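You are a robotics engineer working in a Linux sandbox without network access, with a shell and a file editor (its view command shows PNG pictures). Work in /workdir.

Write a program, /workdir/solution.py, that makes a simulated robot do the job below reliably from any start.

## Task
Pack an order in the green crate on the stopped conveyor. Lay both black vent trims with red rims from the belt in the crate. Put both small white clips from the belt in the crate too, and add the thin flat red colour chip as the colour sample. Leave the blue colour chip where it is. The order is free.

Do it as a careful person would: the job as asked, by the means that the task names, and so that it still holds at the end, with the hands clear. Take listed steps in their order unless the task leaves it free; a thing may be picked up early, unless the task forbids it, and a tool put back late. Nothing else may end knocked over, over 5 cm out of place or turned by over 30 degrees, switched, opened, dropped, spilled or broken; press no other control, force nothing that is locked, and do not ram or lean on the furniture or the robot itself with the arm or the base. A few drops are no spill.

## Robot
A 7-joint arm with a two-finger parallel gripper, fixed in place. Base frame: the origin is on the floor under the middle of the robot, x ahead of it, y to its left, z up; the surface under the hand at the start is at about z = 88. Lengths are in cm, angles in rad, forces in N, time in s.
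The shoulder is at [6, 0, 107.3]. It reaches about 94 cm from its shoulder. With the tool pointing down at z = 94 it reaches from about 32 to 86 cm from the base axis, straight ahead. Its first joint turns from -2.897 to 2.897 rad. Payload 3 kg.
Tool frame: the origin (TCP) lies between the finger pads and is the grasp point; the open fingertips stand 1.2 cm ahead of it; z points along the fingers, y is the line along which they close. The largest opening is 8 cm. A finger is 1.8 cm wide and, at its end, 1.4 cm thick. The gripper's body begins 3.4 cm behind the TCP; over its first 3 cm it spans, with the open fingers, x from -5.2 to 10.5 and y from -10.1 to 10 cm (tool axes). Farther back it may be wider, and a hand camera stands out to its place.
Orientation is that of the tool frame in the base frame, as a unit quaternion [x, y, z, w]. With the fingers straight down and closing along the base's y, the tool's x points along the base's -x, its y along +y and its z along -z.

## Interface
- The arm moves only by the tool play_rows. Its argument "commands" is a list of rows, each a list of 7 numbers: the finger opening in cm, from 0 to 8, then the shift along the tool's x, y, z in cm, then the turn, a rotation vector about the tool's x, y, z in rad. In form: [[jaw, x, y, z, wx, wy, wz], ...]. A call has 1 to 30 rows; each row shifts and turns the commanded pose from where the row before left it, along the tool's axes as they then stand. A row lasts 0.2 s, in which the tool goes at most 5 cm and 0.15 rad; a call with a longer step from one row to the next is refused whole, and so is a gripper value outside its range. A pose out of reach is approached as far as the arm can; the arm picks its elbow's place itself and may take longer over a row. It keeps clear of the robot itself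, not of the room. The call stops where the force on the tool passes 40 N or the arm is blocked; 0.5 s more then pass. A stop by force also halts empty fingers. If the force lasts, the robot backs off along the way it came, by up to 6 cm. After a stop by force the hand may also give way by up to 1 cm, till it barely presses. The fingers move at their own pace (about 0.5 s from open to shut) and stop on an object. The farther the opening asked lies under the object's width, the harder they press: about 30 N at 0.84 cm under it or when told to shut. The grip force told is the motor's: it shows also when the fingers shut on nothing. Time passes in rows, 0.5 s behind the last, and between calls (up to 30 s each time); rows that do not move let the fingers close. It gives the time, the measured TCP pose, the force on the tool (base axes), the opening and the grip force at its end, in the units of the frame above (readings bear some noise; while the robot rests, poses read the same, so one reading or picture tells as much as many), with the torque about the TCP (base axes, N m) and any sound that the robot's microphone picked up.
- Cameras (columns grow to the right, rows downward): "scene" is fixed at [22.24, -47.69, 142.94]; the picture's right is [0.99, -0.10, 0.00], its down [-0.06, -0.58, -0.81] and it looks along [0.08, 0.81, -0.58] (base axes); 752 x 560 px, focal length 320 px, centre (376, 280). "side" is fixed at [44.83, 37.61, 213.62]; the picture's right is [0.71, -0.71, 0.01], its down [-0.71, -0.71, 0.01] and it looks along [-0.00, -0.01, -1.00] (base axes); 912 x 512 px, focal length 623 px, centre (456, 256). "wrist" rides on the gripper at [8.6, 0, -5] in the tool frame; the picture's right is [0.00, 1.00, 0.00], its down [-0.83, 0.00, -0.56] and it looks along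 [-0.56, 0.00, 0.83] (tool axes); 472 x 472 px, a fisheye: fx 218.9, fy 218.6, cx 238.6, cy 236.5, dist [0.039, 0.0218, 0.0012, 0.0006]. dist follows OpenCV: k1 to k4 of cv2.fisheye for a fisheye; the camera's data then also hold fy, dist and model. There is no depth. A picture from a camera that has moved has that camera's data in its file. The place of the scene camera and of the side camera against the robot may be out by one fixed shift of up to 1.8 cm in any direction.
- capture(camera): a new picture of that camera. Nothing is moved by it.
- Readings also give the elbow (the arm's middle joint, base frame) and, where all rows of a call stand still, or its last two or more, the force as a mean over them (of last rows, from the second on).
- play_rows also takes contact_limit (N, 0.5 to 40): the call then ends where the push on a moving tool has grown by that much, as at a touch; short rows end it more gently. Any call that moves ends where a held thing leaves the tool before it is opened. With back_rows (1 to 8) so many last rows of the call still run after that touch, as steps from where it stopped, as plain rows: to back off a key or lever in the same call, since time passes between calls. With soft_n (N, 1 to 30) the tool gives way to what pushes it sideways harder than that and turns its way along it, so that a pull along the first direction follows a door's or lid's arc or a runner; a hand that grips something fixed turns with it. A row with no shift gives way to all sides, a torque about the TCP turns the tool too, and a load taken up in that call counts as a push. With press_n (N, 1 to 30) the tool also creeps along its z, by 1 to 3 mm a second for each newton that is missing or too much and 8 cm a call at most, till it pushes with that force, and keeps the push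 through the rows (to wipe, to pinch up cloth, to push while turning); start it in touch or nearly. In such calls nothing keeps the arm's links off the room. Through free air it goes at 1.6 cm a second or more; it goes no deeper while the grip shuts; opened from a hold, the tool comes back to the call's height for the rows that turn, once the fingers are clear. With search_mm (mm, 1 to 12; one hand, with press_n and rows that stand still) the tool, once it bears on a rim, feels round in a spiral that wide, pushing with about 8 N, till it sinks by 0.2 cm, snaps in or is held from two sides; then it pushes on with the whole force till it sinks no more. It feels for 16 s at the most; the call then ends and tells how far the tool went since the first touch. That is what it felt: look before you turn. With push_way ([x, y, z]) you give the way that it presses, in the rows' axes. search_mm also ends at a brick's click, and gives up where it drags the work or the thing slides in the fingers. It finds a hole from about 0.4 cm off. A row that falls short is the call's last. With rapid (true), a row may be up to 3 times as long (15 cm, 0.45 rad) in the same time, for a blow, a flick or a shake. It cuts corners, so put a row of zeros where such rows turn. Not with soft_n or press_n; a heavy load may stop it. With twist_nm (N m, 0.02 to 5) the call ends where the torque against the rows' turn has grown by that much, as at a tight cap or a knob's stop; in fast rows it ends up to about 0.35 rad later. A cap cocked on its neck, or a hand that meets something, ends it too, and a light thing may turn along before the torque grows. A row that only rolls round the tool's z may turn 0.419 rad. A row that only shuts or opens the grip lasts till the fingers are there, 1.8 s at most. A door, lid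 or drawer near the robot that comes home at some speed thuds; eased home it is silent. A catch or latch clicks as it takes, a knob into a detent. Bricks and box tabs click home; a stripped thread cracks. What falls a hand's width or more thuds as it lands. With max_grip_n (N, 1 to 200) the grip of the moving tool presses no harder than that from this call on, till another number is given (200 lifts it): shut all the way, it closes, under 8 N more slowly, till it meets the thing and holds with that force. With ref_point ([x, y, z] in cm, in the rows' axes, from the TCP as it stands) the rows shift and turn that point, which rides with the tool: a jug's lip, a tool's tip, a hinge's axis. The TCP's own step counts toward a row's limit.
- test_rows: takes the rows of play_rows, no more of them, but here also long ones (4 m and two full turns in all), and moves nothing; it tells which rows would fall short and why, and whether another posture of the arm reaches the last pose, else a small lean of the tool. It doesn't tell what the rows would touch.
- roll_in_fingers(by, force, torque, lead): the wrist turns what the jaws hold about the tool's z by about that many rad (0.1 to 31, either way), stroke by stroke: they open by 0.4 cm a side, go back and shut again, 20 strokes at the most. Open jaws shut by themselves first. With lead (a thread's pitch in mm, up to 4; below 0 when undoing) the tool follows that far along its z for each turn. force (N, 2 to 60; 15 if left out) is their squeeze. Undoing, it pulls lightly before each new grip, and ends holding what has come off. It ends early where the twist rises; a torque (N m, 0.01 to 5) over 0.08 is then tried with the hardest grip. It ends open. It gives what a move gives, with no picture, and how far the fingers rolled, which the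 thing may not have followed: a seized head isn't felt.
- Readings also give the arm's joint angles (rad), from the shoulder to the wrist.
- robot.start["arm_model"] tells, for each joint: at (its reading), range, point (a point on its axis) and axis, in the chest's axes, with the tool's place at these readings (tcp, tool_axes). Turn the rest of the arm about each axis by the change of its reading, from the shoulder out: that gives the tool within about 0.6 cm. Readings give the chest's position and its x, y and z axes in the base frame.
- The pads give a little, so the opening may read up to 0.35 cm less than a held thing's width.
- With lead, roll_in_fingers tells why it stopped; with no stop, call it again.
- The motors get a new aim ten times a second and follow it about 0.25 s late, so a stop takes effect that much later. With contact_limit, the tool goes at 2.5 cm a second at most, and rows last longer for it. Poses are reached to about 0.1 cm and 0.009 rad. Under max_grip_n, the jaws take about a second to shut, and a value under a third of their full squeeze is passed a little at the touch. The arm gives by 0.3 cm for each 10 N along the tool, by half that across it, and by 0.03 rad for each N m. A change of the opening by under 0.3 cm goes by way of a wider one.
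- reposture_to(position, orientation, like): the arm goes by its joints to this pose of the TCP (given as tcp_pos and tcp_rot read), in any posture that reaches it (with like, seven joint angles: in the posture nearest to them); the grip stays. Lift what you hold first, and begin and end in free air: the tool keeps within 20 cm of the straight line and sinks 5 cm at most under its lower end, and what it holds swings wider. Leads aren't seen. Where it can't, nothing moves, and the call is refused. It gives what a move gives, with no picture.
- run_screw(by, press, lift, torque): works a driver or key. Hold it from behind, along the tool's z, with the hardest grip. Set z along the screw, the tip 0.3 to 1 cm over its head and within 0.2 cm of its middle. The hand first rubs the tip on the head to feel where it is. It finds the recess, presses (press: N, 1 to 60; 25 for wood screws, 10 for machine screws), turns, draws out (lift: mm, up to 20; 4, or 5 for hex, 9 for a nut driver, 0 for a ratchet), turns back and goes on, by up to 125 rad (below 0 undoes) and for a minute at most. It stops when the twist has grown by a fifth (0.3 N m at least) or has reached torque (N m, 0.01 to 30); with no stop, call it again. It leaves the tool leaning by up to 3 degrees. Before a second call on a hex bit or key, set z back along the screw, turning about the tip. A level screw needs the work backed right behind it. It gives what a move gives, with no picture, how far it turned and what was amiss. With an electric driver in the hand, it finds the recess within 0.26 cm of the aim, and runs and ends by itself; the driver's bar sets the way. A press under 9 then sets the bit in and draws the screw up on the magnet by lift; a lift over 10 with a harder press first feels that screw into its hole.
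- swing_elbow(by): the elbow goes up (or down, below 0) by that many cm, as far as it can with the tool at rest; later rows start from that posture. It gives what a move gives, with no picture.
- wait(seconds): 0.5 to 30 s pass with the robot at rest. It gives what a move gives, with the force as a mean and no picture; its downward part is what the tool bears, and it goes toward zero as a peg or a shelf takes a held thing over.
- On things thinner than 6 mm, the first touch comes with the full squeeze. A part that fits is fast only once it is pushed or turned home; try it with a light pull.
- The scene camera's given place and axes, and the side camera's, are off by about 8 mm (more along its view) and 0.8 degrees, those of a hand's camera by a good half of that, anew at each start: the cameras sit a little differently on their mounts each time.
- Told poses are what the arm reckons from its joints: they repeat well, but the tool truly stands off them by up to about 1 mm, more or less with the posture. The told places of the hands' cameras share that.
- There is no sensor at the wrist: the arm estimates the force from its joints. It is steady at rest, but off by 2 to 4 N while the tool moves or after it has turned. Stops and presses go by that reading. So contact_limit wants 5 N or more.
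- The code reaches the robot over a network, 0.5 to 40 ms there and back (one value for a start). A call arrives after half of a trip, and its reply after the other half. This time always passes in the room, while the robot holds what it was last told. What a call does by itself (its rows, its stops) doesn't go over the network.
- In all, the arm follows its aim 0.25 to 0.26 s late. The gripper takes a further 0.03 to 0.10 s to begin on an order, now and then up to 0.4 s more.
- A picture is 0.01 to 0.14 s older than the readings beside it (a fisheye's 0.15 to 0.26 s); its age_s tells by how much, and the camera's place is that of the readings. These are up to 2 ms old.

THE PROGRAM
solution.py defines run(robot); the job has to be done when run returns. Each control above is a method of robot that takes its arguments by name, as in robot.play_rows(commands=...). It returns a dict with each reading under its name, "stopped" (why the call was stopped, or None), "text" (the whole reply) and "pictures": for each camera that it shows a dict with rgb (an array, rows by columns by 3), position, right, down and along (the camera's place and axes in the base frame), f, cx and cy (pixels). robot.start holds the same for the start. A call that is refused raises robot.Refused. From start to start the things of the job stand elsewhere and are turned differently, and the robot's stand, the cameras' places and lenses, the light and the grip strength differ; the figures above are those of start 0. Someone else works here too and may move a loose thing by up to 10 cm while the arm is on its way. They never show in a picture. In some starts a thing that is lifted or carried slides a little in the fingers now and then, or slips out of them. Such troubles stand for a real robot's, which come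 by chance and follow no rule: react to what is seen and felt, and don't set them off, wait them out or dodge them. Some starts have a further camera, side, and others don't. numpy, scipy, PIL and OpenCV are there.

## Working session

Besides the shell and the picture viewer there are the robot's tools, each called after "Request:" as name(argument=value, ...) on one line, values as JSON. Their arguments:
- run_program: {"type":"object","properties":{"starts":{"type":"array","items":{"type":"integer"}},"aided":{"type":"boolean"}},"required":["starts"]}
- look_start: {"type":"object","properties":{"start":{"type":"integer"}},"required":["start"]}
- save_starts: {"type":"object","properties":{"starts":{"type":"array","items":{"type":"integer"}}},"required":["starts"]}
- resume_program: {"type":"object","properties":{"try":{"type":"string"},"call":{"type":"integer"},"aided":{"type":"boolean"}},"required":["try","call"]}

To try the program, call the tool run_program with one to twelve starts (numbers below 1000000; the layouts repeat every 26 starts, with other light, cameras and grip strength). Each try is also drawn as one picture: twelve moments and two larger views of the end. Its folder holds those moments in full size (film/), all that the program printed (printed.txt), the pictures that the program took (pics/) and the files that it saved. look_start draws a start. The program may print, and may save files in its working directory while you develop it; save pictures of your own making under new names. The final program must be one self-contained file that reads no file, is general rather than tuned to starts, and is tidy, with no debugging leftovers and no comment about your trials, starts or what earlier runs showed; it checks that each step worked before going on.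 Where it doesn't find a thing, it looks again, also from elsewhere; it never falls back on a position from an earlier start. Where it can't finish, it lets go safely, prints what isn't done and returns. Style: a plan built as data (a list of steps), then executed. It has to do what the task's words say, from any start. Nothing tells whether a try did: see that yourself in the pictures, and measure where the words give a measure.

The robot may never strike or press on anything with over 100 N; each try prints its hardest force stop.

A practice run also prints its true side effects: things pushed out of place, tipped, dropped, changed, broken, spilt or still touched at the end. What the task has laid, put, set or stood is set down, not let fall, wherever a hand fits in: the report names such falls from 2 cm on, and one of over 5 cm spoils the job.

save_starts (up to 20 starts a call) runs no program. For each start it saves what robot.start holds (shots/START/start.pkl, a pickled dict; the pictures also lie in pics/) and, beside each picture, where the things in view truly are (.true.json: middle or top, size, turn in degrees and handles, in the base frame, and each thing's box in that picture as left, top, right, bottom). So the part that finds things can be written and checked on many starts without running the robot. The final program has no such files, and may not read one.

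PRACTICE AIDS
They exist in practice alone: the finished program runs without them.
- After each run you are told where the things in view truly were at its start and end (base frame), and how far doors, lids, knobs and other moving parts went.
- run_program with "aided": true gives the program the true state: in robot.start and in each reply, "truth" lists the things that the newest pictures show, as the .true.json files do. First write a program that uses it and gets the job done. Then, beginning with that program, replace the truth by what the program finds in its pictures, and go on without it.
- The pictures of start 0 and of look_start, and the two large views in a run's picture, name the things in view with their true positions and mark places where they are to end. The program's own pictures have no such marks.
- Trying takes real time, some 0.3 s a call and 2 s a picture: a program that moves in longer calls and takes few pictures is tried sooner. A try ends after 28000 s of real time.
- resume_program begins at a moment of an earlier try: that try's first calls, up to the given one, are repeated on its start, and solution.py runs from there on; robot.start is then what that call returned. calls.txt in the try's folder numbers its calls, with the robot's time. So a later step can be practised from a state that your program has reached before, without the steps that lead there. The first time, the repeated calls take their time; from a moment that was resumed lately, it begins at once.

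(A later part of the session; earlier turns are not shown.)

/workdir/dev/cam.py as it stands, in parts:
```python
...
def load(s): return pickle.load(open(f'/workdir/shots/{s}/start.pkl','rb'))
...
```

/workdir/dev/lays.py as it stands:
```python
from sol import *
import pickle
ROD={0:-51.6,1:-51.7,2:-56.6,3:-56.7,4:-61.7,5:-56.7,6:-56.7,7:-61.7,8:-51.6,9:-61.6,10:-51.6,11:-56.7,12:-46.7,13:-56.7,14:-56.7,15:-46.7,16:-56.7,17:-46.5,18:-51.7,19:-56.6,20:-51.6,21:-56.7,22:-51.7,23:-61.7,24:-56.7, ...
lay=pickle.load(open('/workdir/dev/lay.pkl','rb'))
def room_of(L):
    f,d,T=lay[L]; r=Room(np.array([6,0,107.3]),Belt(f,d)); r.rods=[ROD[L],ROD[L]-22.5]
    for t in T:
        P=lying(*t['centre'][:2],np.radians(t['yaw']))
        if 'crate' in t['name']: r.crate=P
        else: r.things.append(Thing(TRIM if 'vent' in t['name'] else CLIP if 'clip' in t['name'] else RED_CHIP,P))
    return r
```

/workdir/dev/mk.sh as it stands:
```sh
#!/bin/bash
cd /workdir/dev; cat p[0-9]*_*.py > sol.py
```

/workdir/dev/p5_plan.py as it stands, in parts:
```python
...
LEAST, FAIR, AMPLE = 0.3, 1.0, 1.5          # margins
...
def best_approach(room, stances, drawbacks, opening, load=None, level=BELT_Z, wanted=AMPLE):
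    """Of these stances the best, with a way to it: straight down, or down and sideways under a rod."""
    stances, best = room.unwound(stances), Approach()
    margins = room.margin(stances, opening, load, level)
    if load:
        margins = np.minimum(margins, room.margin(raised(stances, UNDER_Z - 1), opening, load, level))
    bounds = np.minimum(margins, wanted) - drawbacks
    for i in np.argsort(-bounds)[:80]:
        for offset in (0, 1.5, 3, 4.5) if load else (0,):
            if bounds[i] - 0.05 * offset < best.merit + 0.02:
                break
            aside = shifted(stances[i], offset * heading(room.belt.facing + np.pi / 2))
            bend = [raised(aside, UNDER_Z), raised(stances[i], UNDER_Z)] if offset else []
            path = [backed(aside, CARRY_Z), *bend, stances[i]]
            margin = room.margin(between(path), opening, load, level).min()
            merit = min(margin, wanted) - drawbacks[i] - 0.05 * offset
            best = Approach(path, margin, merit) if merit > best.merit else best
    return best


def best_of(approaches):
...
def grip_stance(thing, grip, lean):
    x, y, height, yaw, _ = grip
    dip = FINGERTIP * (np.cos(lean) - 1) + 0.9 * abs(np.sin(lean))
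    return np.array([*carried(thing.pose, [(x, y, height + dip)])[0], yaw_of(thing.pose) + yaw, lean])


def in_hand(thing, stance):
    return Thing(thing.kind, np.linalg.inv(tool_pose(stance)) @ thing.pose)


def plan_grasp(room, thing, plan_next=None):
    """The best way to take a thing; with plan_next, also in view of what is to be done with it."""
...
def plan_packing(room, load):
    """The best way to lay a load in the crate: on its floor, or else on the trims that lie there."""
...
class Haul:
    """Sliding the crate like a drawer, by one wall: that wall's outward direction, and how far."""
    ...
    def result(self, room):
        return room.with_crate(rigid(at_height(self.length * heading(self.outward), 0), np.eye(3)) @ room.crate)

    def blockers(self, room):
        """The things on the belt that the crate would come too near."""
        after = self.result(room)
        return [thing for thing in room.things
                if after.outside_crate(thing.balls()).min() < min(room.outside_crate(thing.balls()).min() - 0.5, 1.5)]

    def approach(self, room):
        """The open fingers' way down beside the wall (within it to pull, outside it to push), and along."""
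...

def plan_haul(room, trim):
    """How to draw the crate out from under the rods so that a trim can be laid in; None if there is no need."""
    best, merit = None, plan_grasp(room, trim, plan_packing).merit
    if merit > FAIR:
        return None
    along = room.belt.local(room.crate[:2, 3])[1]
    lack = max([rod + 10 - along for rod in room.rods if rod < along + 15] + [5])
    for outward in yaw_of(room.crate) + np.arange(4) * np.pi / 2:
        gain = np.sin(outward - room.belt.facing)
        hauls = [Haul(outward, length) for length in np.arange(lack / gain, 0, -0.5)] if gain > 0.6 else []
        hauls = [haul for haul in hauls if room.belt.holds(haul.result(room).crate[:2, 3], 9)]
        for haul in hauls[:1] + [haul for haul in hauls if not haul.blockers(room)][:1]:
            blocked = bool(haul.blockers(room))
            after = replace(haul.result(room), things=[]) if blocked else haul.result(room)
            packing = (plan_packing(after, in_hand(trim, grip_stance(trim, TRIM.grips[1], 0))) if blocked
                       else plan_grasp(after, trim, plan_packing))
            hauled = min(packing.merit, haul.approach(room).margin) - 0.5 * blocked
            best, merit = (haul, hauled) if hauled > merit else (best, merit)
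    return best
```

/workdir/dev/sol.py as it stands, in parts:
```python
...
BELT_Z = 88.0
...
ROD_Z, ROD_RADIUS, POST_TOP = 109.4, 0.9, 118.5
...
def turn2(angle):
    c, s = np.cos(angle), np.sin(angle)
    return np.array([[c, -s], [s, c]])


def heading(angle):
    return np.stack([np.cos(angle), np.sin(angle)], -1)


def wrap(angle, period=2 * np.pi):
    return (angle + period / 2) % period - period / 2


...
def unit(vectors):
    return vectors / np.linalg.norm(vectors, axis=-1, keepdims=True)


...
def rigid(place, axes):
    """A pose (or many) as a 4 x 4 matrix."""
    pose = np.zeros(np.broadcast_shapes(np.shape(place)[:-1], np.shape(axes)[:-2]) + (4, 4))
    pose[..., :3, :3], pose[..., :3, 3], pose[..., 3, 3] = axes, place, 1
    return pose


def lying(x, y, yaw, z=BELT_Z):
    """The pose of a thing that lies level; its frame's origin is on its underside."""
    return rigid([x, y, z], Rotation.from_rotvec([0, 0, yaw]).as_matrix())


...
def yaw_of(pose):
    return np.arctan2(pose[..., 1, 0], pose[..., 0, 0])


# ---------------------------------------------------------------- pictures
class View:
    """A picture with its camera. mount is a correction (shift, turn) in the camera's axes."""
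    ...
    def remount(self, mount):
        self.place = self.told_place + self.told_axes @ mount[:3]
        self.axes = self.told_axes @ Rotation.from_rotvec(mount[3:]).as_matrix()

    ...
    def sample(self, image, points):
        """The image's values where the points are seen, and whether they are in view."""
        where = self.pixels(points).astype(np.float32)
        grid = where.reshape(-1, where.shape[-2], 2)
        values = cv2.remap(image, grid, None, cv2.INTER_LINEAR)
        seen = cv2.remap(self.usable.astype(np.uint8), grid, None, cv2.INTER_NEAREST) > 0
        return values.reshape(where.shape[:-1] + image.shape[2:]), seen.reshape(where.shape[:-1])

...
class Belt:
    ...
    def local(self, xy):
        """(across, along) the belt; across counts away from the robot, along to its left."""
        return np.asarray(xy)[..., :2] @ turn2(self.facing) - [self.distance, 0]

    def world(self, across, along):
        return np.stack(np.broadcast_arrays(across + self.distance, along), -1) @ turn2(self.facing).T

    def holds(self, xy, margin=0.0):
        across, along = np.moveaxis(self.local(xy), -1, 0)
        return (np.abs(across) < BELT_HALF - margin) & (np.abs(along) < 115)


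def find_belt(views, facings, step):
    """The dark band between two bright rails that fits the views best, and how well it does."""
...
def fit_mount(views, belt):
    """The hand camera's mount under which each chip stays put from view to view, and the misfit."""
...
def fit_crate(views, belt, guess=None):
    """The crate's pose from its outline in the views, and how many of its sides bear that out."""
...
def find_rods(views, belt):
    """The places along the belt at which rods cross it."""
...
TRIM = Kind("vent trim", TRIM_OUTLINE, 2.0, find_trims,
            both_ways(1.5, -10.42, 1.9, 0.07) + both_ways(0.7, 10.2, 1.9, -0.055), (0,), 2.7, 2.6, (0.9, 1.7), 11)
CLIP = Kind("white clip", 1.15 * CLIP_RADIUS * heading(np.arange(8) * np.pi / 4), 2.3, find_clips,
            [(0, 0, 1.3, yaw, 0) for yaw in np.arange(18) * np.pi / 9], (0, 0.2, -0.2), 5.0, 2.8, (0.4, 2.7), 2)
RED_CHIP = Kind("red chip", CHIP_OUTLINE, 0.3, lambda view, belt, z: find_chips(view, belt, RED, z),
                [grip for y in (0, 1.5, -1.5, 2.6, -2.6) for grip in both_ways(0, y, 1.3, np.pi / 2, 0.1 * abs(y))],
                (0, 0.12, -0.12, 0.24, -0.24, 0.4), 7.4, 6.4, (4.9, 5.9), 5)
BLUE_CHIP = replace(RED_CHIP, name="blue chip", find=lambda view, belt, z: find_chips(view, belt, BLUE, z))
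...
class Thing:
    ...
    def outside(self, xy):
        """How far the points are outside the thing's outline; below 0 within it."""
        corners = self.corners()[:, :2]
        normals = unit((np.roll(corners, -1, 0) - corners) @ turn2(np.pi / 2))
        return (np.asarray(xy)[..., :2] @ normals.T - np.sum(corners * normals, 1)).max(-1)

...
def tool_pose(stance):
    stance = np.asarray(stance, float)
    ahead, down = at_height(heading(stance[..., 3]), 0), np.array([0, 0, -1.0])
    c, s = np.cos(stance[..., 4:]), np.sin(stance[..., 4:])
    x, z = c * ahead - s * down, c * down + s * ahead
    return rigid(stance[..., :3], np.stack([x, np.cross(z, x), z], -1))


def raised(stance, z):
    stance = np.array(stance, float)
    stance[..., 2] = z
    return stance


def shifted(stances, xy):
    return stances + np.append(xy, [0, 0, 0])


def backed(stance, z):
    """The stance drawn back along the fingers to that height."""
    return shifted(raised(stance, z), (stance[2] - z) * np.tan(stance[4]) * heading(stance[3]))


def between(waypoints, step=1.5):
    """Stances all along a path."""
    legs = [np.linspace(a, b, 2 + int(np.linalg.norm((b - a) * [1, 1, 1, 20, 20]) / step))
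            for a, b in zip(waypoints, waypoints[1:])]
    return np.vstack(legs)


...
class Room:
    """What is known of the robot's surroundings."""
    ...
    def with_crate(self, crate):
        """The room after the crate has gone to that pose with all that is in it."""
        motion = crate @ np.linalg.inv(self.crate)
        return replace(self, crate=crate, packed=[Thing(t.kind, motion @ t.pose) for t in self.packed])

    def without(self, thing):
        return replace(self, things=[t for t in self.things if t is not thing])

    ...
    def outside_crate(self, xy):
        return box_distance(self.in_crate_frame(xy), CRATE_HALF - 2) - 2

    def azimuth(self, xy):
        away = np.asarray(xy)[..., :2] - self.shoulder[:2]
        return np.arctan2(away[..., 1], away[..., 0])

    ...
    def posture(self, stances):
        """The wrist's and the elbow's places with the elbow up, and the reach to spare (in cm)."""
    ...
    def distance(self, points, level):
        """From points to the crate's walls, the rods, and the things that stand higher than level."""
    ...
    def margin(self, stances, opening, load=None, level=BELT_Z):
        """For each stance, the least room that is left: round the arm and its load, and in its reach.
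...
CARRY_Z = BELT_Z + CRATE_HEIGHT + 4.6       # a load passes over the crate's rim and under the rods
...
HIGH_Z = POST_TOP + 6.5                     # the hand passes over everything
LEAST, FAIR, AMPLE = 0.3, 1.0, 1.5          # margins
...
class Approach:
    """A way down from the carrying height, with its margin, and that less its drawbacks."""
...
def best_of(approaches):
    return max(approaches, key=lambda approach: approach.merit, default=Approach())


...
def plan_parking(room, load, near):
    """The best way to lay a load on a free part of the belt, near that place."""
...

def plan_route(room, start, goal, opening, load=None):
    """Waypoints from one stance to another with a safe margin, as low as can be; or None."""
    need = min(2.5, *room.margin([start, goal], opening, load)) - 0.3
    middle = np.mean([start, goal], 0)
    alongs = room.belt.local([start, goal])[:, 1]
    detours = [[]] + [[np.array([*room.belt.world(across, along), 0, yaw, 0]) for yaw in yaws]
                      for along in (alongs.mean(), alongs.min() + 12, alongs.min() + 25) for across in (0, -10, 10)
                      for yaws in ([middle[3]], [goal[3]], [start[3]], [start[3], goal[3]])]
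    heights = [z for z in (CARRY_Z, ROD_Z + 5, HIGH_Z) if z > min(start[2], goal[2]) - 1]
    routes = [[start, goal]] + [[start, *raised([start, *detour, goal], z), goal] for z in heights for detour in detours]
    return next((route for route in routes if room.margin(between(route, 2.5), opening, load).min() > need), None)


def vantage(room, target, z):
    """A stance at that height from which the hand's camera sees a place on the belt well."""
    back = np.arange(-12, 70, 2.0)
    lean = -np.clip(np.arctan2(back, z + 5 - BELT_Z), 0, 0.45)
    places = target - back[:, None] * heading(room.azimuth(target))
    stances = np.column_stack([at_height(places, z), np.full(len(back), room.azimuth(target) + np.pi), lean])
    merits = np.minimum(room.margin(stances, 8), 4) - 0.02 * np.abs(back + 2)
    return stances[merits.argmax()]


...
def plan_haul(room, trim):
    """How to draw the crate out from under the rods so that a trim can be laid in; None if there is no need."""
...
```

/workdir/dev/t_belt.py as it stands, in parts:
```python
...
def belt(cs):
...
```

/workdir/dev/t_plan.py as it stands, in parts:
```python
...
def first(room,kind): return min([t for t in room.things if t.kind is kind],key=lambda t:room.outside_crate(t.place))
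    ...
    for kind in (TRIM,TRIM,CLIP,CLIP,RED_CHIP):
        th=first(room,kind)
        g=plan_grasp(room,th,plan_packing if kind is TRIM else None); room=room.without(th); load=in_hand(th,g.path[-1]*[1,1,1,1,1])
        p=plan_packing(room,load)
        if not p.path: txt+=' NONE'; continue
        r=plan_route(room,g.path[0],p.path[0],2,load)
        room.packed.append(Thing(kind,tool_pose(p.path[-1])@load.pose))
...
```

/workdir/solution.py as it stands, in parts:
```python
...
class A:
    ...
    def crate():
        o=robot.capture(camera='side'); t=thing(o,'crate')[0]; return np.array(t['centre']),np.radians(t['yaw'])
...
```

```bash
cd /workdir/dev; python3 - <<'E'
s=open('p5_plan.py').read()
old=s[s.index('        hauls = [Haul(outward, length) for length'):s.index('    return best\n\n',s.index('def plan_haul'))]
new='''        for share in (1, 0.85, 0.7, 0.55) if gain > 0.6 else ():
            haul = Haul(outward, share * lack / gain)
            after, blocked = haul.result(room), bool(haul.blockers(room))
            drawback = 1 - share + 0.5 * blocked
            if AMPLE - drawback < merit or not room.belt.holds(after.crate[:2, 3], 8):
                continue
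            packing = (plan_packing(replace(after, things=[]), in_hand(trim, grip_stance(trim, TRIM.grips[1], 0)))
                       if blocked else plan_grasp(after, trim, plan_packing))
            hauled = min(packing.merit, haul.approach(room).margin + 0.5) - drawback
            best, merit = (haul, hauled) if hauled > merit else (best, merit)
'''
s=s.replace(old,new)
open('p5_plan.py','w').write(s)
s=open('t_plan.py').read()
s=s.replace("        th=first(room,kind)\n","        th=max([t for t in room.things if t.kind is kind],key=lambda t:np.linalg.norm(t.place-[6,0]))\n")
open('t_plan.py','w').write(s)
E
./mk.sh; cat > t_v.py <<'E'
from lays import *
np.set_printoptions(precision=2,suppress=True,linewidth=200)
room=room_of(3); th=[t for t in room.things if t.kind is RED_CHIP][0]
g=plan_grasp(room,th); print(g); room=room.without(th); load=in_hand(th,g.path[-1]); p=plan_packing(room,load); print(p)
P=between([g.path[0],p.path[0]],4); print(room.margin(P,2,load)); print(room.posture(P)[2])
E
python3 t_v.py; (python3 t_plan.py 0 1 2 3 4 5 6 7 8 9 10 11 12 > /tmp/a.txt 2>&1 &) ; timeout 570 python3 t_plan.py 13 14 15 16 17 18 19 20 21 22 23 24 25; sleep 10; cat /tmp/a.txt
```

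```text
Approach(path=[array([ 76.81,  38.77, 104.6 ,   4.07,  -0.24]), array([79.04, 41.72, 89.48,  4.07, -0.24])], margin=np.float64(1.3631322995349038), merit=np.float64(0.6231322995349038))
Approach(path=[array([ 67.6 ,  -8.9 , 104.6 ,   4.71,   0.  ]), array([67.6 , -8.9 , 90.46,  4.71,  0.  ])], margin=np.float64(1.5236154784879183), merit=np.float64(0.976673089643292))
[ 3.75  6.34  8.75 10.97 13.01 11.47  8.95  7.35  7.12  4.35  3.36  2.58  1.68  2.59]
[ 3.75  6.34  8.75 10.97 13.01 14.87 16.55 17.48 16.83 16.17 15.51 14.85 14.18 13.52]
L13 d=21  (1s) | 1.5 1.5[ 3.6 -0.1] | 1.6 1.6[ 3.6 -0.1] | 2.9 1.0 | 3.8 1.3 | 4.7 3.0^ 6s
L14 d=16  (1s) | 1.5 1.5[ 3.6 -0.1] | 1.6 1.6[ 3.6 -0.1] | 4.7 1.0 | 3.9 1.2 | 4.7 2.8^ 6s
L15 d=-5 haul 8.8 19deg m1.5 lean0.0 back m6.3 lean0.0 (5s) | 0.9 0.9D[3.3 3.1] | 0.9 0.9D[3.3 3.1] | 1.8 1.3 | 4.7 0.7 | 4.7 1.1D^ 13s
L16 d=32  (1s) | 1.5 1.5[-3.6  0.1] | 1.6 1.6[-3.6  0.1] | 4.7 1.3 | 4.7 0.8 | 4.7 3.5^ 5s
L17 d=-3 PARK m1.7 [-0.2  7.6] haul 13.4 -11deg m4.2 lean0.0 back m3.8 lean0.0 (4s) | 1.6 1.6[ 3.6 -0.1] | 1.6 1.6[ 3.6 -0.1] | 4.0L0.20 1.3 | 4.7 0.9 | 2.6 1.1D^ 9s
L18 d=2 haul 8.9 29deg m6.4 lean0.0 back m6.9 lean0.0 (3s) | 1.5 1.5[ 3.6 -0.1] | 1.6 1.6[ 3.6 -0.1] | 4.5 1.0 | 3.2 1.3 | 4.7 1.0D^ 10s
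L19 d=5  (1s) | 1.6 1.6D[3.6 0.4] | 1.7 1.7D[3.6 0.4] | 4.7 1.3 | 2.1 0.9 | 4.7 1.1D^ 8s
L20 d=-6 haul 11.2 -3deg m3.6 lean0.0 back m6.4 lean0.0 (2s) | 1.5 1.5D[3.8 0.2] | 1.5 1.5D[3.6 0.5] | 4.7 1.3 | 1.8 0.8 | 4.7 1.3^ 6s
L21 d=27  (1s) | 1.5 1.5[ 3.6 -0.1] | 1.6 1.6[ 3.6 -0.1] | 4.7 1.3 | 4.7 0.8 | 3.2 3.0^ 4s
L22 d=-1 haul 12.0 21deg m4.9 lean0.0 back m8.6 lean0.0 (4s) | 1.5 1.5[-3.6  0.1] | 1.6 1.6[-3.6  0.1] | 4.2 1.0 | 4.7 1.1 | 4.6 1.1D^ 9s
L23 d=17  (3s) | 1.5 1.5[-3.8 -0.2] | 1.6 1.6[-3.8 -0.2] | 2.1 1.0 | 3.5 1.3 | 2.0 2.0^ 7s
L24 d=35  (1s) | 1.5 1.5[3.8 0.2] | 1.6 1.6[3.8 0.2] | 3.6 1.1 | 4.7 1.3 | 4.7 3.5^ 4s
L25 d=13  (1s) | 1.5 1.5[-3.6  0.2] | 1.6 1.6[-3.6  0.2] | 4.7 1.3 | 3.9 0.8 | 4.7 1.6^ 4s
L0 d=20  (1s) | 1.5 1.5[-3.8 -0.2] | 1.5 1.6[-3.8 -0.2] | 4.7 1.3 | 4.7 0.8 | 2.9L0.12 3.5^ 5s
L1 d=15  (1s) | 1.5 1.5[ 3.6 -0.1] | 1.6 1.6[ 3.6 -0.1] | 4.7 1.0 | 2.9 1.3 | 4.7 2.7^ 6s
L2 d=6  (1s) | 1.5 1.5[-3.6 -0.4] | 1.5 1.5[-3.6 -0.4] | 4.7 1.3 | 3.2 0.8 | 4.7 1.0D^ 6s
L3 d=42  (1s) | 1.5 1.5[ 3.6 -0.1] | 1.6 1.6[ 3.6 -0.1] | 4.7 1.0 | 4.7 1.1 | 1.4L-0.24 2.0^ rX 5s
L4 d=2 PARK m1.6 [-1.2  5.8] haul 9.6 29deg m5.8 lean0.0 back m9.8 lean0.0 (2s) | 1.5 1.5[-3.6  0.1] | 1.6 1.6[-3.6  0.1] | 4.7 1.0 | 4.7 1.3 | 4.4 1.1^ 7s
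L5 d=39  (1s) | 1.5 1.5[-3.6  0.1] | 1.6 1.6[-3.8  0.4] | 4.7 1.3 | 1.9 0.8 | 4.7 3.6^ 4s
L6 d=-2 haul 9.7 -34deg m2.8 lean0.0 back m3.0 lean0.0 (2s) | 1.5 1.5[ 3.6 -0.7] | 1.6 1.6[ 3.6 -0.7] | 4.7 1.1 | 2.3 0.8 | 1.3 1.1D^ 8s
L7 d=12  (1s) | 1.5 1.5[-3.6  0.1] | 1.6 1.6[-3.6  0.1] | 3.5 1.3 | 2.2 0.6 | 4.7 1.4^ 5s
L8 d=-8 PARK m3.8 [-0.2  8.2] haul 17.9 6deg m0.6 lean-0.45 back m2.1 lean0.0 (3s) | 1.6 1.6[ 3.6 -0.1] | 1.6 1.6[ 3.6 -0.1] | 4.7 3.0^ | 4.7 0.5 | 4.7 2.1^ 8s
L9 d=8  (1s) | 1.5 1.5[-3.6  0.1] | 1.6 1.6[-3.6  0.1] | 1.8 1.3 | 4.7 0.8 | 4.7 1.0D^ 7s
L10 d=-2 haul 11.7 -8deg m4.9 lean0.0 back m4.4 lean0.0 (4s) | 1.5 1.5[-3.6  0.1] | 1.6 1.6[-3.6  0.1] | 4.7 1.0 | 1.9 1.2 | 4.7 1.0D^ 8s
L11 d=23  (0s) | 1.5 1.5[ 3.6 -0.1] | 1.6 1.6[ 3.6 -0.1] | 4.7 1.0 | 2.5 0.9D | 4.7 3.5^ 4s
L12 d=-3 haul 12.8 -4deg m4.8 lean0.0 back m4.3 lean0.0 (5s) | 1.5 1.5[-3.8 -0.2] | 1.6 1.6[-3.8 -0.2] | 3.8 1.0 | 2.8 1.3 | 4.7 1.2^ 8s
```

```bash
cd /workdir/dev; python3 - <<'E'
s=open('p5_plan.py').read()
old=s[s.index('            packing = (plan_packing(replace(after, things=[])'):s.index('            hauled = min(packing.merit')]
new='''            loads = [in_hand(trim, grip_stance(trim, grip, 0)) for grip in TRIM.grips]
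            packing = (best_of(plan_packing(after, load) for load in loads) if blocked
                       else plan_grasp(after, trim, plan_packing))
'''
s=s.replace(old,new)
old=s[s.index('def plan_route'):s.index('def vantage')]
new='''def plan_route(room, start, goal, opening, load=None):
    """Waypoints from one stance to another: the first of a list of ever wider ways that is clear."""
    need = min(2.3, *room.margin([start, goal], opening, load)) - 0.3
    middle = np.mean([start, goal], 0)
    alongs = room.belt.local([start, goal])[:, 1]
    detours = [[]] + [[np.array([*room.belt.world(across, along), 0, yaw, 0]) for yaw in yaws]
                      for along in (alongs.mean(), alongs.min() + 12, alongs.min() + 25) for across in (0, -10, 10)
                      for yaws in ([middle[3]], [goal[3]], [start[3]], [start[3], goal[3]])]
    routes = [[start, goal]]
    for z in [z for z in (CARRY_Z, CARRY_Z + 2, ROD_Z + 5, HIGH_Z) if z > min(start[2], goal[2]) - 1]:
        routes += [[start, *raised([*first, *detour, *last], z), goal] for detour in detours
                   for first, last in (([start], [goal]), ([], [goal]), ([start], []))]
    best = Approach()
    for route in routes:
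        margin = room.margin(between(route, 2.5), opening, load).min()
        best = best_of([best, Approach(route, margin - need, margin)])
        if margin > need:
            break
    return best


'''
s=s.replace(old,new)
open('p5_plan.py','w').write(s)
s=open('t_plan.py').read()
s=s.replace("r=plan_route(room,g.path[0],p.path[0],2,load)","r=plan_route(room,g.path[0],p.path[0],2,load); r=r.path if r.margin>0 else None")
open('t_plan.py','w').write(s)
E
cat > p6_arm.py <<'E'

# ---------------------------------------------------------------- moving
class Trouble(Exception):
    """Something did not work out; the step that met it may be tried anew."""


FREE = dict(step=4.5, turn=0.13)
LADEN = dict(step=3.0, turn=0.09)
WARY = dict(step=0.5, turn=0.03, contact_limit=9)
FEELING = dict(step=0.14, turn=0.01, contact_limit=5.5)
HAULING = dict(step=0.5, turn=0.03, contact_limit=28)


class Arm:
    def __init__(self, robot):
        self.robot, self.opening = robot, 8.0
        self.shoulder = np.add(robot.start["chest position"], robot.start["arm_model"]["point"][1])
        self._note(robot.start)

    def _note(self, reply):
        self.pose = rigid(reply["tcp_pos"], Rotation.from_quat(reply["tcp_rot"]).as_matrix())
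        self.gap, self.elbow = reply["finger_gap"], np.array(reply["elbow"])
        away, (x, y, z) = self.pose[:3, 3] - self.shoulder, self.pose[:3, :3].T
        rough = np.arctan2(away[1], away[0]) + np.pi - reply["joint angles"][6]
        yaw = rough + wrap(np.arctan2(y[0], -y[1]) - rough)
        self.stance = np.array([*self.pose[:3, 3], yaw, np.arctan2(x[2], -z[2])])
        return reply["stopped"]

    def _play(self, rows, **options):
        return self._note(self.robot.play_rows(commands=np.asarray(rows, float).tolist(), **options))

    def move(self, goal, step, turn, **options):
        """Goes straight to a stance, gently at both ends; gives the reason if it was stopped."""
        start, span = self.stance, goal - self.stance
        steps = max(np.linalg.norm(span[:3]) / step, np.abs(span[3:]).sum() / turn)
        ramp = 2 if step > 1 and steps > 0.5 else 0
        calls = int(steps / 27) + 1
        for call in range(calls):
            count = int(steps / calls) + 1 + ramp
            pace = np.minimum(np.minimum(np.arange(1, count + 1), np.arange(count, 0, -1)), ramp + 1)
            shares = (call + np.cumsum(pace) / pace.sum()) / calls
            poses = np.concatenate([[self.pose], tool_pose(start + shares[:, None] * span)])
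            deltas = np.linalg.inv(poses[:-1]) @ poses[1:]
            rows = np.column_stack([np.full(count, self.opening), deltas[:, :3, 3],
                                    Rotation.from_matrix(deltas[:, :3, :3]).as_rotvec()])
            stop = self._play(rows, **options)
            if stop:
                return stop
        return None

    def error(self, goal):
        """How far the hand is from a stance, with its turn counted at 10 cm from the tool's axis."""
        return np.linalg.norm((goal - self.stance) * [1, 1, 1, 10, 10])

    def reach(self, goal, manner, within=1.0):
        """Goes to a stance and makes sure that it got there."""
        for _ in range(3):
            if self.error(goal) < min(within, 0.1):
                return
            stop = self.move(goal, **manner)
            if self.error(goal) < within and not stop:
                return
            if stop:
                raise Trouble(f"the arm was stopped ({stop})")
        if self.error(goal) > within + 0.3:
            raise Trouble("the arm fell short of its goal")

    def grip(self, opening):
        self.opening = opening
        self._play([[opening, 0, 0, 0, 0, 0, 0]] * 2)

    def raise_elbow(self, height):
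        if self.elbow[2] < height - 1.0:
            self._note(self.robot.swing_elbow(by=float(height - self.elbow[2])))

    def picture(self):
        return self.robot.capture(camera="wrist")["pictures"]["wrist"]

E
cat > p7_job.py <<'E'

# ---------------------------------------------------------------- the job
class Packer:
    def __init__(self, robot):
        self.arm, self.start_pictures = Arm(robot), list(robot.start["pictures"].values())
        self.room = Room(self.arm.shoulder)
        self.mount = np.zeros(6)        # correction to the hand camera's told place
        self.views = []                 # those of the first survey
        self.load = None                # what the hand holds, posed in the tool's frame
        self.trail = []                 # the way back out to free air
        self.drawn = []                 # how the crate was moved: the haul and the motion that came of it
        self.misses = []                # places at which a grasp came to nothing

    # ------------------------------------------------------------ getting about
    def travel(self, goal):
        self.back_out()
        room = self.room
        route = plan_route(room, self.arm.stance, goal, self.arm.gap, self.load)
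        if route.merit < LEAST and route.margin < 0:
            raise Trouble("there is no clear way")
        for stance in route.path[1:]:
            self.arm.reach(stance, LADEN if self.load else FREE)
        if not self.load:
            self.arm.raise_elbow(room.posture(goal)[1][2])

    def follow(self, path, manner=WARY, within=0.25):
        """Goes in among the things, and remembers the way back."""
        for stance in path:
            self.trail.append(self.arm.stance)
            self.arm.reach(stance, manner, within)

    def back_out(self):
        while self.trail:
            self.arm.reach(self.trail[-1], WARY if len(self.trail) > 1 else LADEN)
            self.trail.pop()

    # ------------------------------------------------------------ looking
    def look(self, stance=None):
        if stance is not None:
            self.travel(stance)
        return View(self.arm.picture(), self.mount)

    def look_along(self, alongs, across=0.0):
        if self.room.belt.local(self.arm.stance)[1] > np.mean(alongs):
            alongs = alongs[::-1]
        return [self.look(vantage(self.room, self.room.belt.world(across, along), HIGH_Z)) for along in alongs]

    def notice(self, views, kinds=(TRIM, RED_CHIP, BLUE_CHIP, CLIP)):
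        """Brings the list of the things on the belt up to date with these views."""
        room = self.room
        for kind in kinds:
            sightings = sorted(((view, Thing(kind, pose)) for view in views for pose in kind.find(view, room.belt, BELT_Z)),
                               key=lambda sighting: np.linalg.norm(sighting[0].place - sighting[1].pose[:3, 3]))
            others = [thing for thing in room.things if thing.kind is not kind]
            earlier = [thing for thing in room.things if thing.kind is kind
                       and not any(in_plain_view(thing, view) for view in views)]
            kept = []
            for thing in [thing for view, thing in sightings if room.is_credible(thing, view)] + earlier:
                if all(np.linalg.norm(thing.place - other.place) > kind.same for other in kept):
                    kept.append(thing)
            room.things = others + kept

    def notice_crate(self, views):
        crate, sides = fit_crate(views, self.room.belt, self.room.crate)
        if sides < 3:
            raise Trouble("the crate is not clearly seen")
        if self.room.crate is None:
            self.room.crate = crate
        else:
            yaw = yaw_of(self.room.crate)
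            self.room = self.room.with_crate(lying(*crate[:2, 3], yaw + wrap(yaw_of(crate) - yaw, np.pi)))

    def look_at_crate(self, attempt=0):
        place = self.room.crate[:2, 3] + 5 * attempt * heading(2.4 * attempt)
        view = self.look(vantage(self.room, place, HIGH_Z))
        self.notice_crate([view])
        return view

    # ------------------------------------------------------------ steps that prepare
    def find_conveyor(self, attempt):
        self.arm.reach(raised(self.arm.stance, max(self.arm.stance[2], HIGH_Z)), FREE)
        views = [View(picture) for picture in self.start_pictures]
        if attempt:
            azimuth = (0, 0.8, -0.8)[attempt % 3]
            self.arm.reach(np.array([*(self.arm.shoulder[:2] + 48 * heading(azimuth)), HIGH_Z, azimuth + np.pi, 0]), FREE)
            views = [self.look()]
        self.room.belt, score = find_belt(views, np.radians(np.arange(-100, 100, 1.5)), 0.5)
        if score < 0.15:
            raise Trouble("the conveyor is not seen")

    def survey(self, attempt):
        """Looks over the whole belt from above."""
        self.views += self.look_along(np.array([-62, -36, -8, 22, 52]) + 7 * attempt, -4 * attempt)
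        self.interpret((RED_CHIP, BLUE_CHIP))

    def interpret(self, kinds):
        room = self.room
        room.belt = find_belt(self.views, room.belt.facing + np.radians(np.arange(-3, 3.1, 0.25)), 0.25)[0]
        self.notice_crate(self.views)
        self.room.rods = [along for along, _ in find_rods(self.views, room.belt)]
        self.notice(self.views, kinds)

    def calibrate(self, attempt):
        """Finds how the hand's camera sits, from a chip seen from several sides."""
        room = self.room
        chips = sorted(room.things, key=lambda chip: abs(np.linalg.norm(chip.place - room.shoulder[:2]) - 55))
        if not chips:
            self.survey(attempt + 1)
            raise Trouble("no colour chip is seen")
        place = chips[attempt % len(chips)].place
        views = []
        for turn, z in ((1.7, 106), (3.1, 110), (4.5, 105), (5.7, 108)):
            yaw = room.azimuth(place) + turn
            stances = np.array([(*(place - back * heading(room.azimuth(place)) - 2 * heading(yaw)), z, yaw, 0)
                                for back in (0, 3, -3, 6, -6, 9, 12, 15)])
            clear = room.margin(stances, 8) > 3
            views += [self.look(stances[clear][0])] if clear.any() else []
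        mount, misfit = fit_mount(self.views + views, room.belt)
        if misfit > 1.5:
            raise Trouble("the chip's sightings do not agree")
        self.mount = mount
        for view in self.views + views:
            view.remount(mount)

    def take_stock(self, attempt):
        """Finds the crate, the rods over it and the things on the belt."""
        along = self.room.belt.local(self.room.crate[:2, 3])[1]
        self.views += self.look_along([along + 12 + 5 * attempt], -6)
        self.views.append(self.look(vantage(self.room, self.room.crate[:2, 3], HIGH_Z)))
        self.interpret((TRIM, RED_CHIP, BLUE_CHIP, CLIP))

    # ------------------------------------------------------------ handling
    def candidate(self, kind):
        """The thing of that kind to take next, the farthest first; it is searched for if none is known."""
        for search in range(3):
            things = [thing for thing in self.room.things if thing.kind is kind]
            if things:
                return min(things, key=lambda thing: 100 * sum(np.linalg.norm(thing.place - miss) < 2 for miss in self.misses)
                           - np.linalg.norm(thing.place - self.room.shoulder[:2]))
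            if search < 2:
                self.notice(self.look_along(np.array([-40, -10, 20, 50]) + 12 * search, -8 * search))
        raise Trouble(f"no {kind.name} is seen on the belt")

    def sight(self, thing, view):
        """The thing as the view shows it now, or None."""
        self.notice([view], {thing.kind, BLUE_CHIP, CLIP, RED_CHIP})
        near = [other for other in self.room.things if other.kind is thing.kind and other is not thing
                and np.linalg.norm(other.place - thing.place) < 12]
        return min(near, key=lambda other: np.linalg.norm(other.place - thing.place), default=None)

    def take(self, thing, plan_next=None):
        """Picks a thing up, after a close look at it."""
        kind = thing.kind
        self.back_out()
        self.arm.grip(kind.wide)
        for _ in range(4):
            grasp = plan_grasp(self.room, thing, plan_next)
            if grasp.margin < LEAST:
                self.misses.append(thing.place)
                raise Trouble(f"the {kind.name} cannot be reached")
            seen = self.sight(thing, self.look(grasp.path[0]))
            if seen is None:
                seen = self.sight(thing, self.look(vantage(self.room, thing.place, CARRY_Z + 8)))
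                if seen is None:
                    self.room = self.room.without(thing)
                    raise Trouble(f"the {kind.name} is no longer there")
                self.travel(grasp.path[0])
            end, moved = follow_thing(grasp.path[-1], thing, seen)
            thing = seen
            if moved < 1.0:
                break
        self.follow([backed(end, end[2] + 3)], LADEN)
        self.trail = [backed(end, CARRY_Z)]
        self.descend(end, kind is RED_CHIP)
        self.arm.grip(0.0)
        self.load, self.room = in_hand(thing, self.arm.stance), self.room.without(thing)
        if not self.holds():
            self.misses.append(thing.place)
            self.load = None
            self.room.things.append(thing)
            self.arm.grip(kind.wide)
            raise Trouble(f"the fingers missed the {kind.name}")
        self.back_out()
        self.check_hold()

    def descend(self, end, to_touch):
        """The last 3 cm down to a grasp; for a flat thing, until the fingertips touch the belt."""
        if to_touch:
            self.arm.reach(backed(end, end[2] + 0.7), WARY, 0.25)
            touched = self.arm.move(raised(end, end[2] - 0.6), **FEELING)
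            if not touched or self.arm.stance[2] > end[2] + 0.12:
                raise Trouble("the fingertips did not find the belt")
        else:
            self.arm.reach(end, WARY, 0.2)

    def holds(self):
        return self.load.kind.held[0] < self.arm.gap < self.load.kind.held[1]

    def check_hold(self):
        if not self.holds():
            raise Trouble(f"the {self.load.kind.name} has slipped")

    def lay(self, approach):
        """Sets the load down by touch, lets it go, and gives it as it then lies."""
        if approach.margin < LEAST:
            raise Trouble(f"there is no room for the {self.load.kind.name}")
        entry, *way, end = approach.path
        self.travel(entry)
        self.check_hold()
        self.follow([*way, raised(end, end[2] + 1.6)], WARY, 0.3)
        self.check_hold()
        self.arm.move(raised(end, end[2] - 0.7), **FEELING)
        if self.arm.stance[2] > end[2] + 1.2:
            raise Trouble(f"the {self.load.kind.name} came to rest too high")
        laid = Thing(self.load.kind, tool_pose(end) @ self.load.pose)
        self.arm.grip(min(self.load.kind.loose, self.arm.gap + 1.3))
        self.load = None
        return Thing(laid.kind, lying(*laid.place, yaw_of(laid.pose), laid.pose[2, 3]))

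    def recover(self):
        """After trouble: gets out into free air, and takes note of a load that is lost."""
        if self.load and not self.holds():
            lost, self.load = self.load.kind, None
            self.back_out()
            self.arm.grip(lost.wide)
            self.notice(self.look_along([-40, -10, 20, 50]))
        self.back_out()

    # ------------------------------------------------------------ steps that move things
    def slide_crate(self, haul):
        """Slides the crate with the open fingers, and gives the motion that it is then seen to have made."""
        before, approach = self.room.crate, haul.approach(self.room)
        if approach.margin < LEAST:
            raise Trouble("the crate's wall cannot be reached")
        above, hook, end = approach.path
        self.arm.grip(8.0)
        self.travel(above)
        self.follow([hook])
        stop = self.arm.move(end, **HAULING)
        done = (self.arm.stance - hook)[:2] @ heading(haul.outward) - (end - hook)[:2] @ heading(haul.outward) + haul.length
        free = shifted(self.arm.stance, -1.3 * np.sign(haul.length) * heading(haul.outward))
        self.trail = [backed(free, CARRY_Z), free]
        self.room = replace(haul, length=done if done * haul.length > 0 else 0).result(self.room)
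        self.look_at_crate()
        return self.room.crate @ np.linalg.inv(before)

    def draw_crate_out(self, attempt):
        """Where a rod bars the way into the crate, draws the crate out from under it."""
        for _ in range(5):
            haul = plan_haul(self.room, self.candidate(TRIM))
            if haul is None:
                return
            for thing in haul.blockers(self.room)[:1]:
                self.take(thing)
                self.room.things.append(self.lay(plan_parking(haul.result(self.room), self.load, thing.place)))
                break
            else:
                self.drawn.append((haul, self.slide_crate(haul)))
                return

    def pack(self, kind, count, attempt):
        """Lays things of a kind in the crate until that many are in it."""
        while sum(thing.kind is kind for thing in self.room.packed) < count:
            if not self.load:
                self.take(self.candidate(kind), plan_packing if kind is TRIM else None)
            self.room.packed.append(self.lay(plan_packing(self.room, self.load)))
            self.look_at_crate()

    def push_crate_back(self, attempt):
        while self.drawn:
            haul, motion = self.drawn[-1]
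            self.look_at_crate(attempt)
            home = np.linalg.inv(motion) @ self.room.crate
            outward = haul.outward + wrap(yaw_of(self.room.crate) - haul.outward, np.pi / 2)
            length = (home - self.room.crate)[:2, 3] @ heading(outward)
            if length > -1.5:
                self.drawn.pop()
            else:
                self.drawn[-1] = (haul, self.slide_crate(Haul(outward, length)) @ motion)


def in_plain_view(thing, view):
    corners = thing.corners()
    around = corners + 1.5 * unit(corners - thing.pose[:3, 3])
    near = np.linalg.norm(thing.place - view.place[:2]) < 0.8 * (view.place[2] - BELT_Z)
    return near and view.sample(view.rgb, around[None])[1].all()


def follow_thing(stance, before, after):
    """The stance carried along with a thing that is seen anew, and how far that takes it."""
    turn = {TRIM: wrap(yaw_of(after.pose) - yaw_of(before.pose)), CLIP: 0.0}.get(
        before.kind, wrap(yaw_of(after.pose) - yaw_of(before.pose), np.pi))
    place = after.place + turn2(turn) @ (stance[:2] - before.place)
    return np.array([*place, stance[2], stance[3] + turn, stance[4]]), np.linalg.norm(place - stance[:2]) + 10 * abs(turn)


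@dataclass
class Step:
    what: str
    action: callable
    arguments: tuple = ()
    attempts: int = 3
    vital: bool = False


PLAN = [
    Step("find the conveyor", Packer.find_conveyor, attempts=4, vital=True),
    Step("look over the belt", Packer.survey, vital=True),
    Step("calibrate the hand's camera", Packer.calibrate, vital=True),
    Step("find the crate and the things", Packer.take_stock, vital=True),
    Step("draw the crate clear of the rods", Packer.draw_crate_out),
    Step("lay both vent trims in the crate", Packer.pack, (TRIM, 2), 8),
    Step("put both clips in the crate", Packer.pack, (CLIP, 2), 8),
    Step("add the red chip", Packer.pack, (RED_CHIP, 1), 6),
    Step("push the crate back to its place", Packer.push_crate_back),
]


def perform(packer, step):
    for attempt in range(step.attempts):
        try:
            packer.recover()
            step.action(packer, *step.arguments, attempt)
            return True
        except Trouble as trouble:
            print(f"{step.what}: {trouble}")
    return False


def run(robot):
    packer, undone = Packer(robot), []
    for index, step in enumerate(PLAN):
        if not perform(packer, step):
            undone += PLAN[index:] if step.vital else [step]
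            if step.vital:
                break
    print("Not done: " + "; ".join(step.what for step in undone) if undone else "The order is packed.")
E
python3 - <<'E'
s=open('/workdir/dev/p4_room.py').read()
s=s.replace('''    def azimuth(self, xy):''','''    def is_credible(self, thing, view):
        """Whether a sighting is of a thing on the belt, and not of a glint on a trim or a rod."""
        if self.outside_crate(thing.place) < 0:
            return False
        if thing.kind is not CLIP:
            return True
        sight = np.linspace(thing.pose[:3, 3], view.place, 30)
        return (all(other.outside(thing.place) > 0 for other in self.things if other.kind is TRIM) and
                replace(self, crate=None).distance(sight, np.inf).min() > 1.5)

    def azimuth(self, xy):''')
open('/workdir/dev/p4_room.py','w').write(s)
E
cat > dbg.py <<'E'


# ======== development only ========
import pickle as _pickle, time as _time, traceback as _tb
np.set_printoptions(precision=2, suppress=True, linewidth=200)
_LOG = open("log.txt", "w"); _DATA = []; _T0 = _time.time(); _PK = []
def _log(*a): print(*a, file=_LOG, flush=True)
class _Spy:
    def __init__(s, r): s._r = r; s.start = r.start; s.Refused = r.Refused; s.last = r.start; s.n = 0
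    def __getattr__(s, name):
        def call(**k):
            o = getattr(s._r, name)(**k); s.n += 1
            if name == "capture":
                _DATA.append(dict(n=s.n, pic=o["pictures"][k["camera"]], truth=o.get("truth"), p=s.last["tcp_pos"], rot=s.last["tcp_rot"], step=_STEP[0], gap=s.last["finger_gap"]))
                _log(s.n, "capture", len(_DATA) - 1, [(t["name"].split()[-1], t["centre"], t["yaw"], t["tilt"]) for t in o.get("truth") or [] if "centre" in t])
            elif "tcp_pos" in o:
                s.last = o
                _log(s.n, name[:5], len(k.get("commands", [])), k.get("contact_limit", ""), "t%.0f" % o["time"], o["tcp_pos"], "F", o["wrist_force"], "gap", o["finger_gap"], o["grasp_force"], "q", np.round(o["joint angles"], 1), o["stopped"] or "", ("| " + o["text"][:400].replace("\n", " ")) if o["stopped"] and "contact" not in o["stopped"] else "", o.get("sound", ""))
            return o
        return call
_STEP = [""]
def _wrap(name):
    f = getattr(Packer, name)
    def g(self, *a, **k):
        if not _PK: _PK.append(self)
        _log(">>", name, "cpu%.0f" % _time.process_time(), *[x.kind.name + str(x.place) if isinstance(x, Thing) else ("m%.2f %s" % (x.margin, x.path[-1] if len(x.path) else "")) if isinstance(x, Approach) else x.name if isinstance(x, Kind) else x for x in a if not callable(x) and not isinstance(x, (list, View))])
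        if name not in ("notice", "notice_crate", "sight"): _STEP[0] = name
        try: r = f(self, *a, **k)
        except Trouble as t:
            _log("!! trouble", name, t); raise
        R = self.room
        if name in ("notice",): _log("   things", [(t.kind.name[:5], *np.round(t.place, 2).tolist(), round(np.degrees(yaw_of(t.pose)), 1)) for t in R.things])
        if name in ("notice_crate",): _log("   crate", R.crate[:2, 3], "%.1f" % np.degrees(yaw_of(R.crate)))
        if name in ("take_stock", "survey"): _log("   belt", R.belt, "rods", np.array(R.rods), "mount", self.mount)
        return r
    setattr(Packer, name, g)
    for st in PLAN:
        if st.action is f: st.action = g
for _n in [n for n in vars(Packer) if n[0] != "_" and n not in ("travel", "follow", "back_out", "look", "look_along", "holds", "check_hold", "candidate", "interpret", "descend", "recover")]: _wrap(_n)
_run = run
def run(robot):
    try: _run(_Spy(robot))
    except Exception:
        _log(_tb.format_exc()); print(_tb.format_exc()[-900:])
    finally:
        pk = _PK[0]
        _pickle.dump(dict(views=_DATA, mount=pk.mount, belt=(pk.room.belt.facing, pk.room.belt.distance)), open("data.pkl", "wb"))
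        print("real %.0f cpu %.0f" % (_time.time() - _T0, _time.process_time()))
E
cat > mk.sh <<'E'
#!/bin/bash
# mk.sh: sol.py ; mk.sh dbg: solution.py with logging ; mk.sh final: clean solution.py
cd /workdir/dev; cat p[0-9]*_*.py > sol.py
[ "$1" = dbg ] && cat sol.py dbg.py > ../solution.py
[ "$1" = final ] && cp sol.py ../solution.py
python3 -c "import sol"
E
./mk.sh dbg; python3 t_plan.py 3 15
```

```text
L3 d=42  (1s) | 1.5 1.5[ 3.6 -0.1] | 1.6 1.6[ 3.6 -0.1] | 4.7 1.0 | 4.7 1.1 | 1.4L-0.24 2.0^ r4z107 5s
L15 d=-5 PARK m2.0 [-1.   7.2] haul 15.9 19deg m1.5 lean0.0 back m6.3 lean0.0 (4s) | 1.5 1.5[3.8 0.2] | 1.6 1.6[3.8 0.2] | 1.8 1.1 | 4.7 1.3 | 4.7 1.1D^ 9s
```

Request:
run_program(starts=[79], aided=true)

```text
start 79: the program ran to its end; ended at 21 s after 13 calls; force stops 0; side effects: none; picture: runs/009_start79/film.png
truly, at the start (base frame, cm): white trim clip middle [55.3, 28.3, 89.1], turned 5.0 degrees; green crate middle [62.2, -36.3, 94.0], turned -137.0 degrees; white trim clip middle [48.0, 54.6, 89.1], turned -90.0 degrees; red colour chip middle [63.3, 24.8, 88.1], turned 70.0 degrees; red-rimmed vent trim middle [56.6, 40.6, 89.0], turned 83.0 degrees; good crate top [62.2, -36.3, 88.4], turned -137.0 degrees; red-rimmed vent trim middle [59.0, 9.4, 89.0], turned -90.0 degrees
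truly, at the end (base frame, cm): white trim clip middle [55.3, 28.3, 89.1], turned 5.0 degrees; green crate middle [62.2, -36.3, 94.0], turned -137.0 degrees; white trim clip middle [48.0, 54.6, 89.1], turned -90.0 degrees; red colour chip middle [63.3, 24.8, 88.1], turned 70.0 degrees; red-rimmed vent trim middle [56.6, 40.6, 89.0], turned 83.0 degrees; good crate top [62.2, -36.3, 88.4], turned -137.0 degrees; red-rimmed vent trim middle [59.0, 9.4, 89.0], turned -90.0 degrees; blue colour chip middle [64.0, 59.6, 88.1], turned -90.0 degrees; conveyor speed dial middle [38.8, 36.9, 75.8], turned to 135.0 degrees (shut 0.0, open 270.0); conveyor ramp dial middle [38.8, 41.1, 75.8], turned to 100.0 degrees (shut 0.0, open 270.0)
truly, parts that move: conveyor speed dial turns from 0 (shut) to 270 (open) degrees: 135 at the start, 135 to 135 on the way, 135 at the end; conveyor ramp dial turns from 0 (shut) to 270 (open) degrees: 100 at the start, 100 to 100 on the way, 100 at the end
ep.arguments, attempt)
    ~~~~~~~~~~~^^^^^^^^^^^^^^^^^^^^^^^^^^^^^^^^^^
  File "solution.py", line 1320, in g
    try: r = f(self, *a, **k)
             ~^^^^^^^^^^^^^^^
  File "solution.py", line 1072, in calibrate
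    views += [self.look(stances[clear][0])] if clear.any() else []
              ~~~~~~~~~^^^^^^^^^^^^^^^^^^^
  File "solution.py", line 996, in look
    return View(self.arm.picture(), self.mount)
                ~~~~~~~~~~~~~~~~^^
  File "solution.py", line 954, in picture
    return self.robot.capture(camera="wrist")["pictures"]["wrist"]
           ~~~~~~~~~~~~~~~~~~^^^^^^^^^^^^^^^^
  File "solution.py", line 1307, in call
    _log(s.n, "capture", len(_DATA) - 1, [(t["name"].split()[-1], t["centre"], t["yaw"], t["tilt"]) for t in o.get("truth") or [] if "centre" in t])
                                                                               ~^^^^^^^
KeyError: 'yaw'

real 27 cpu 4
```

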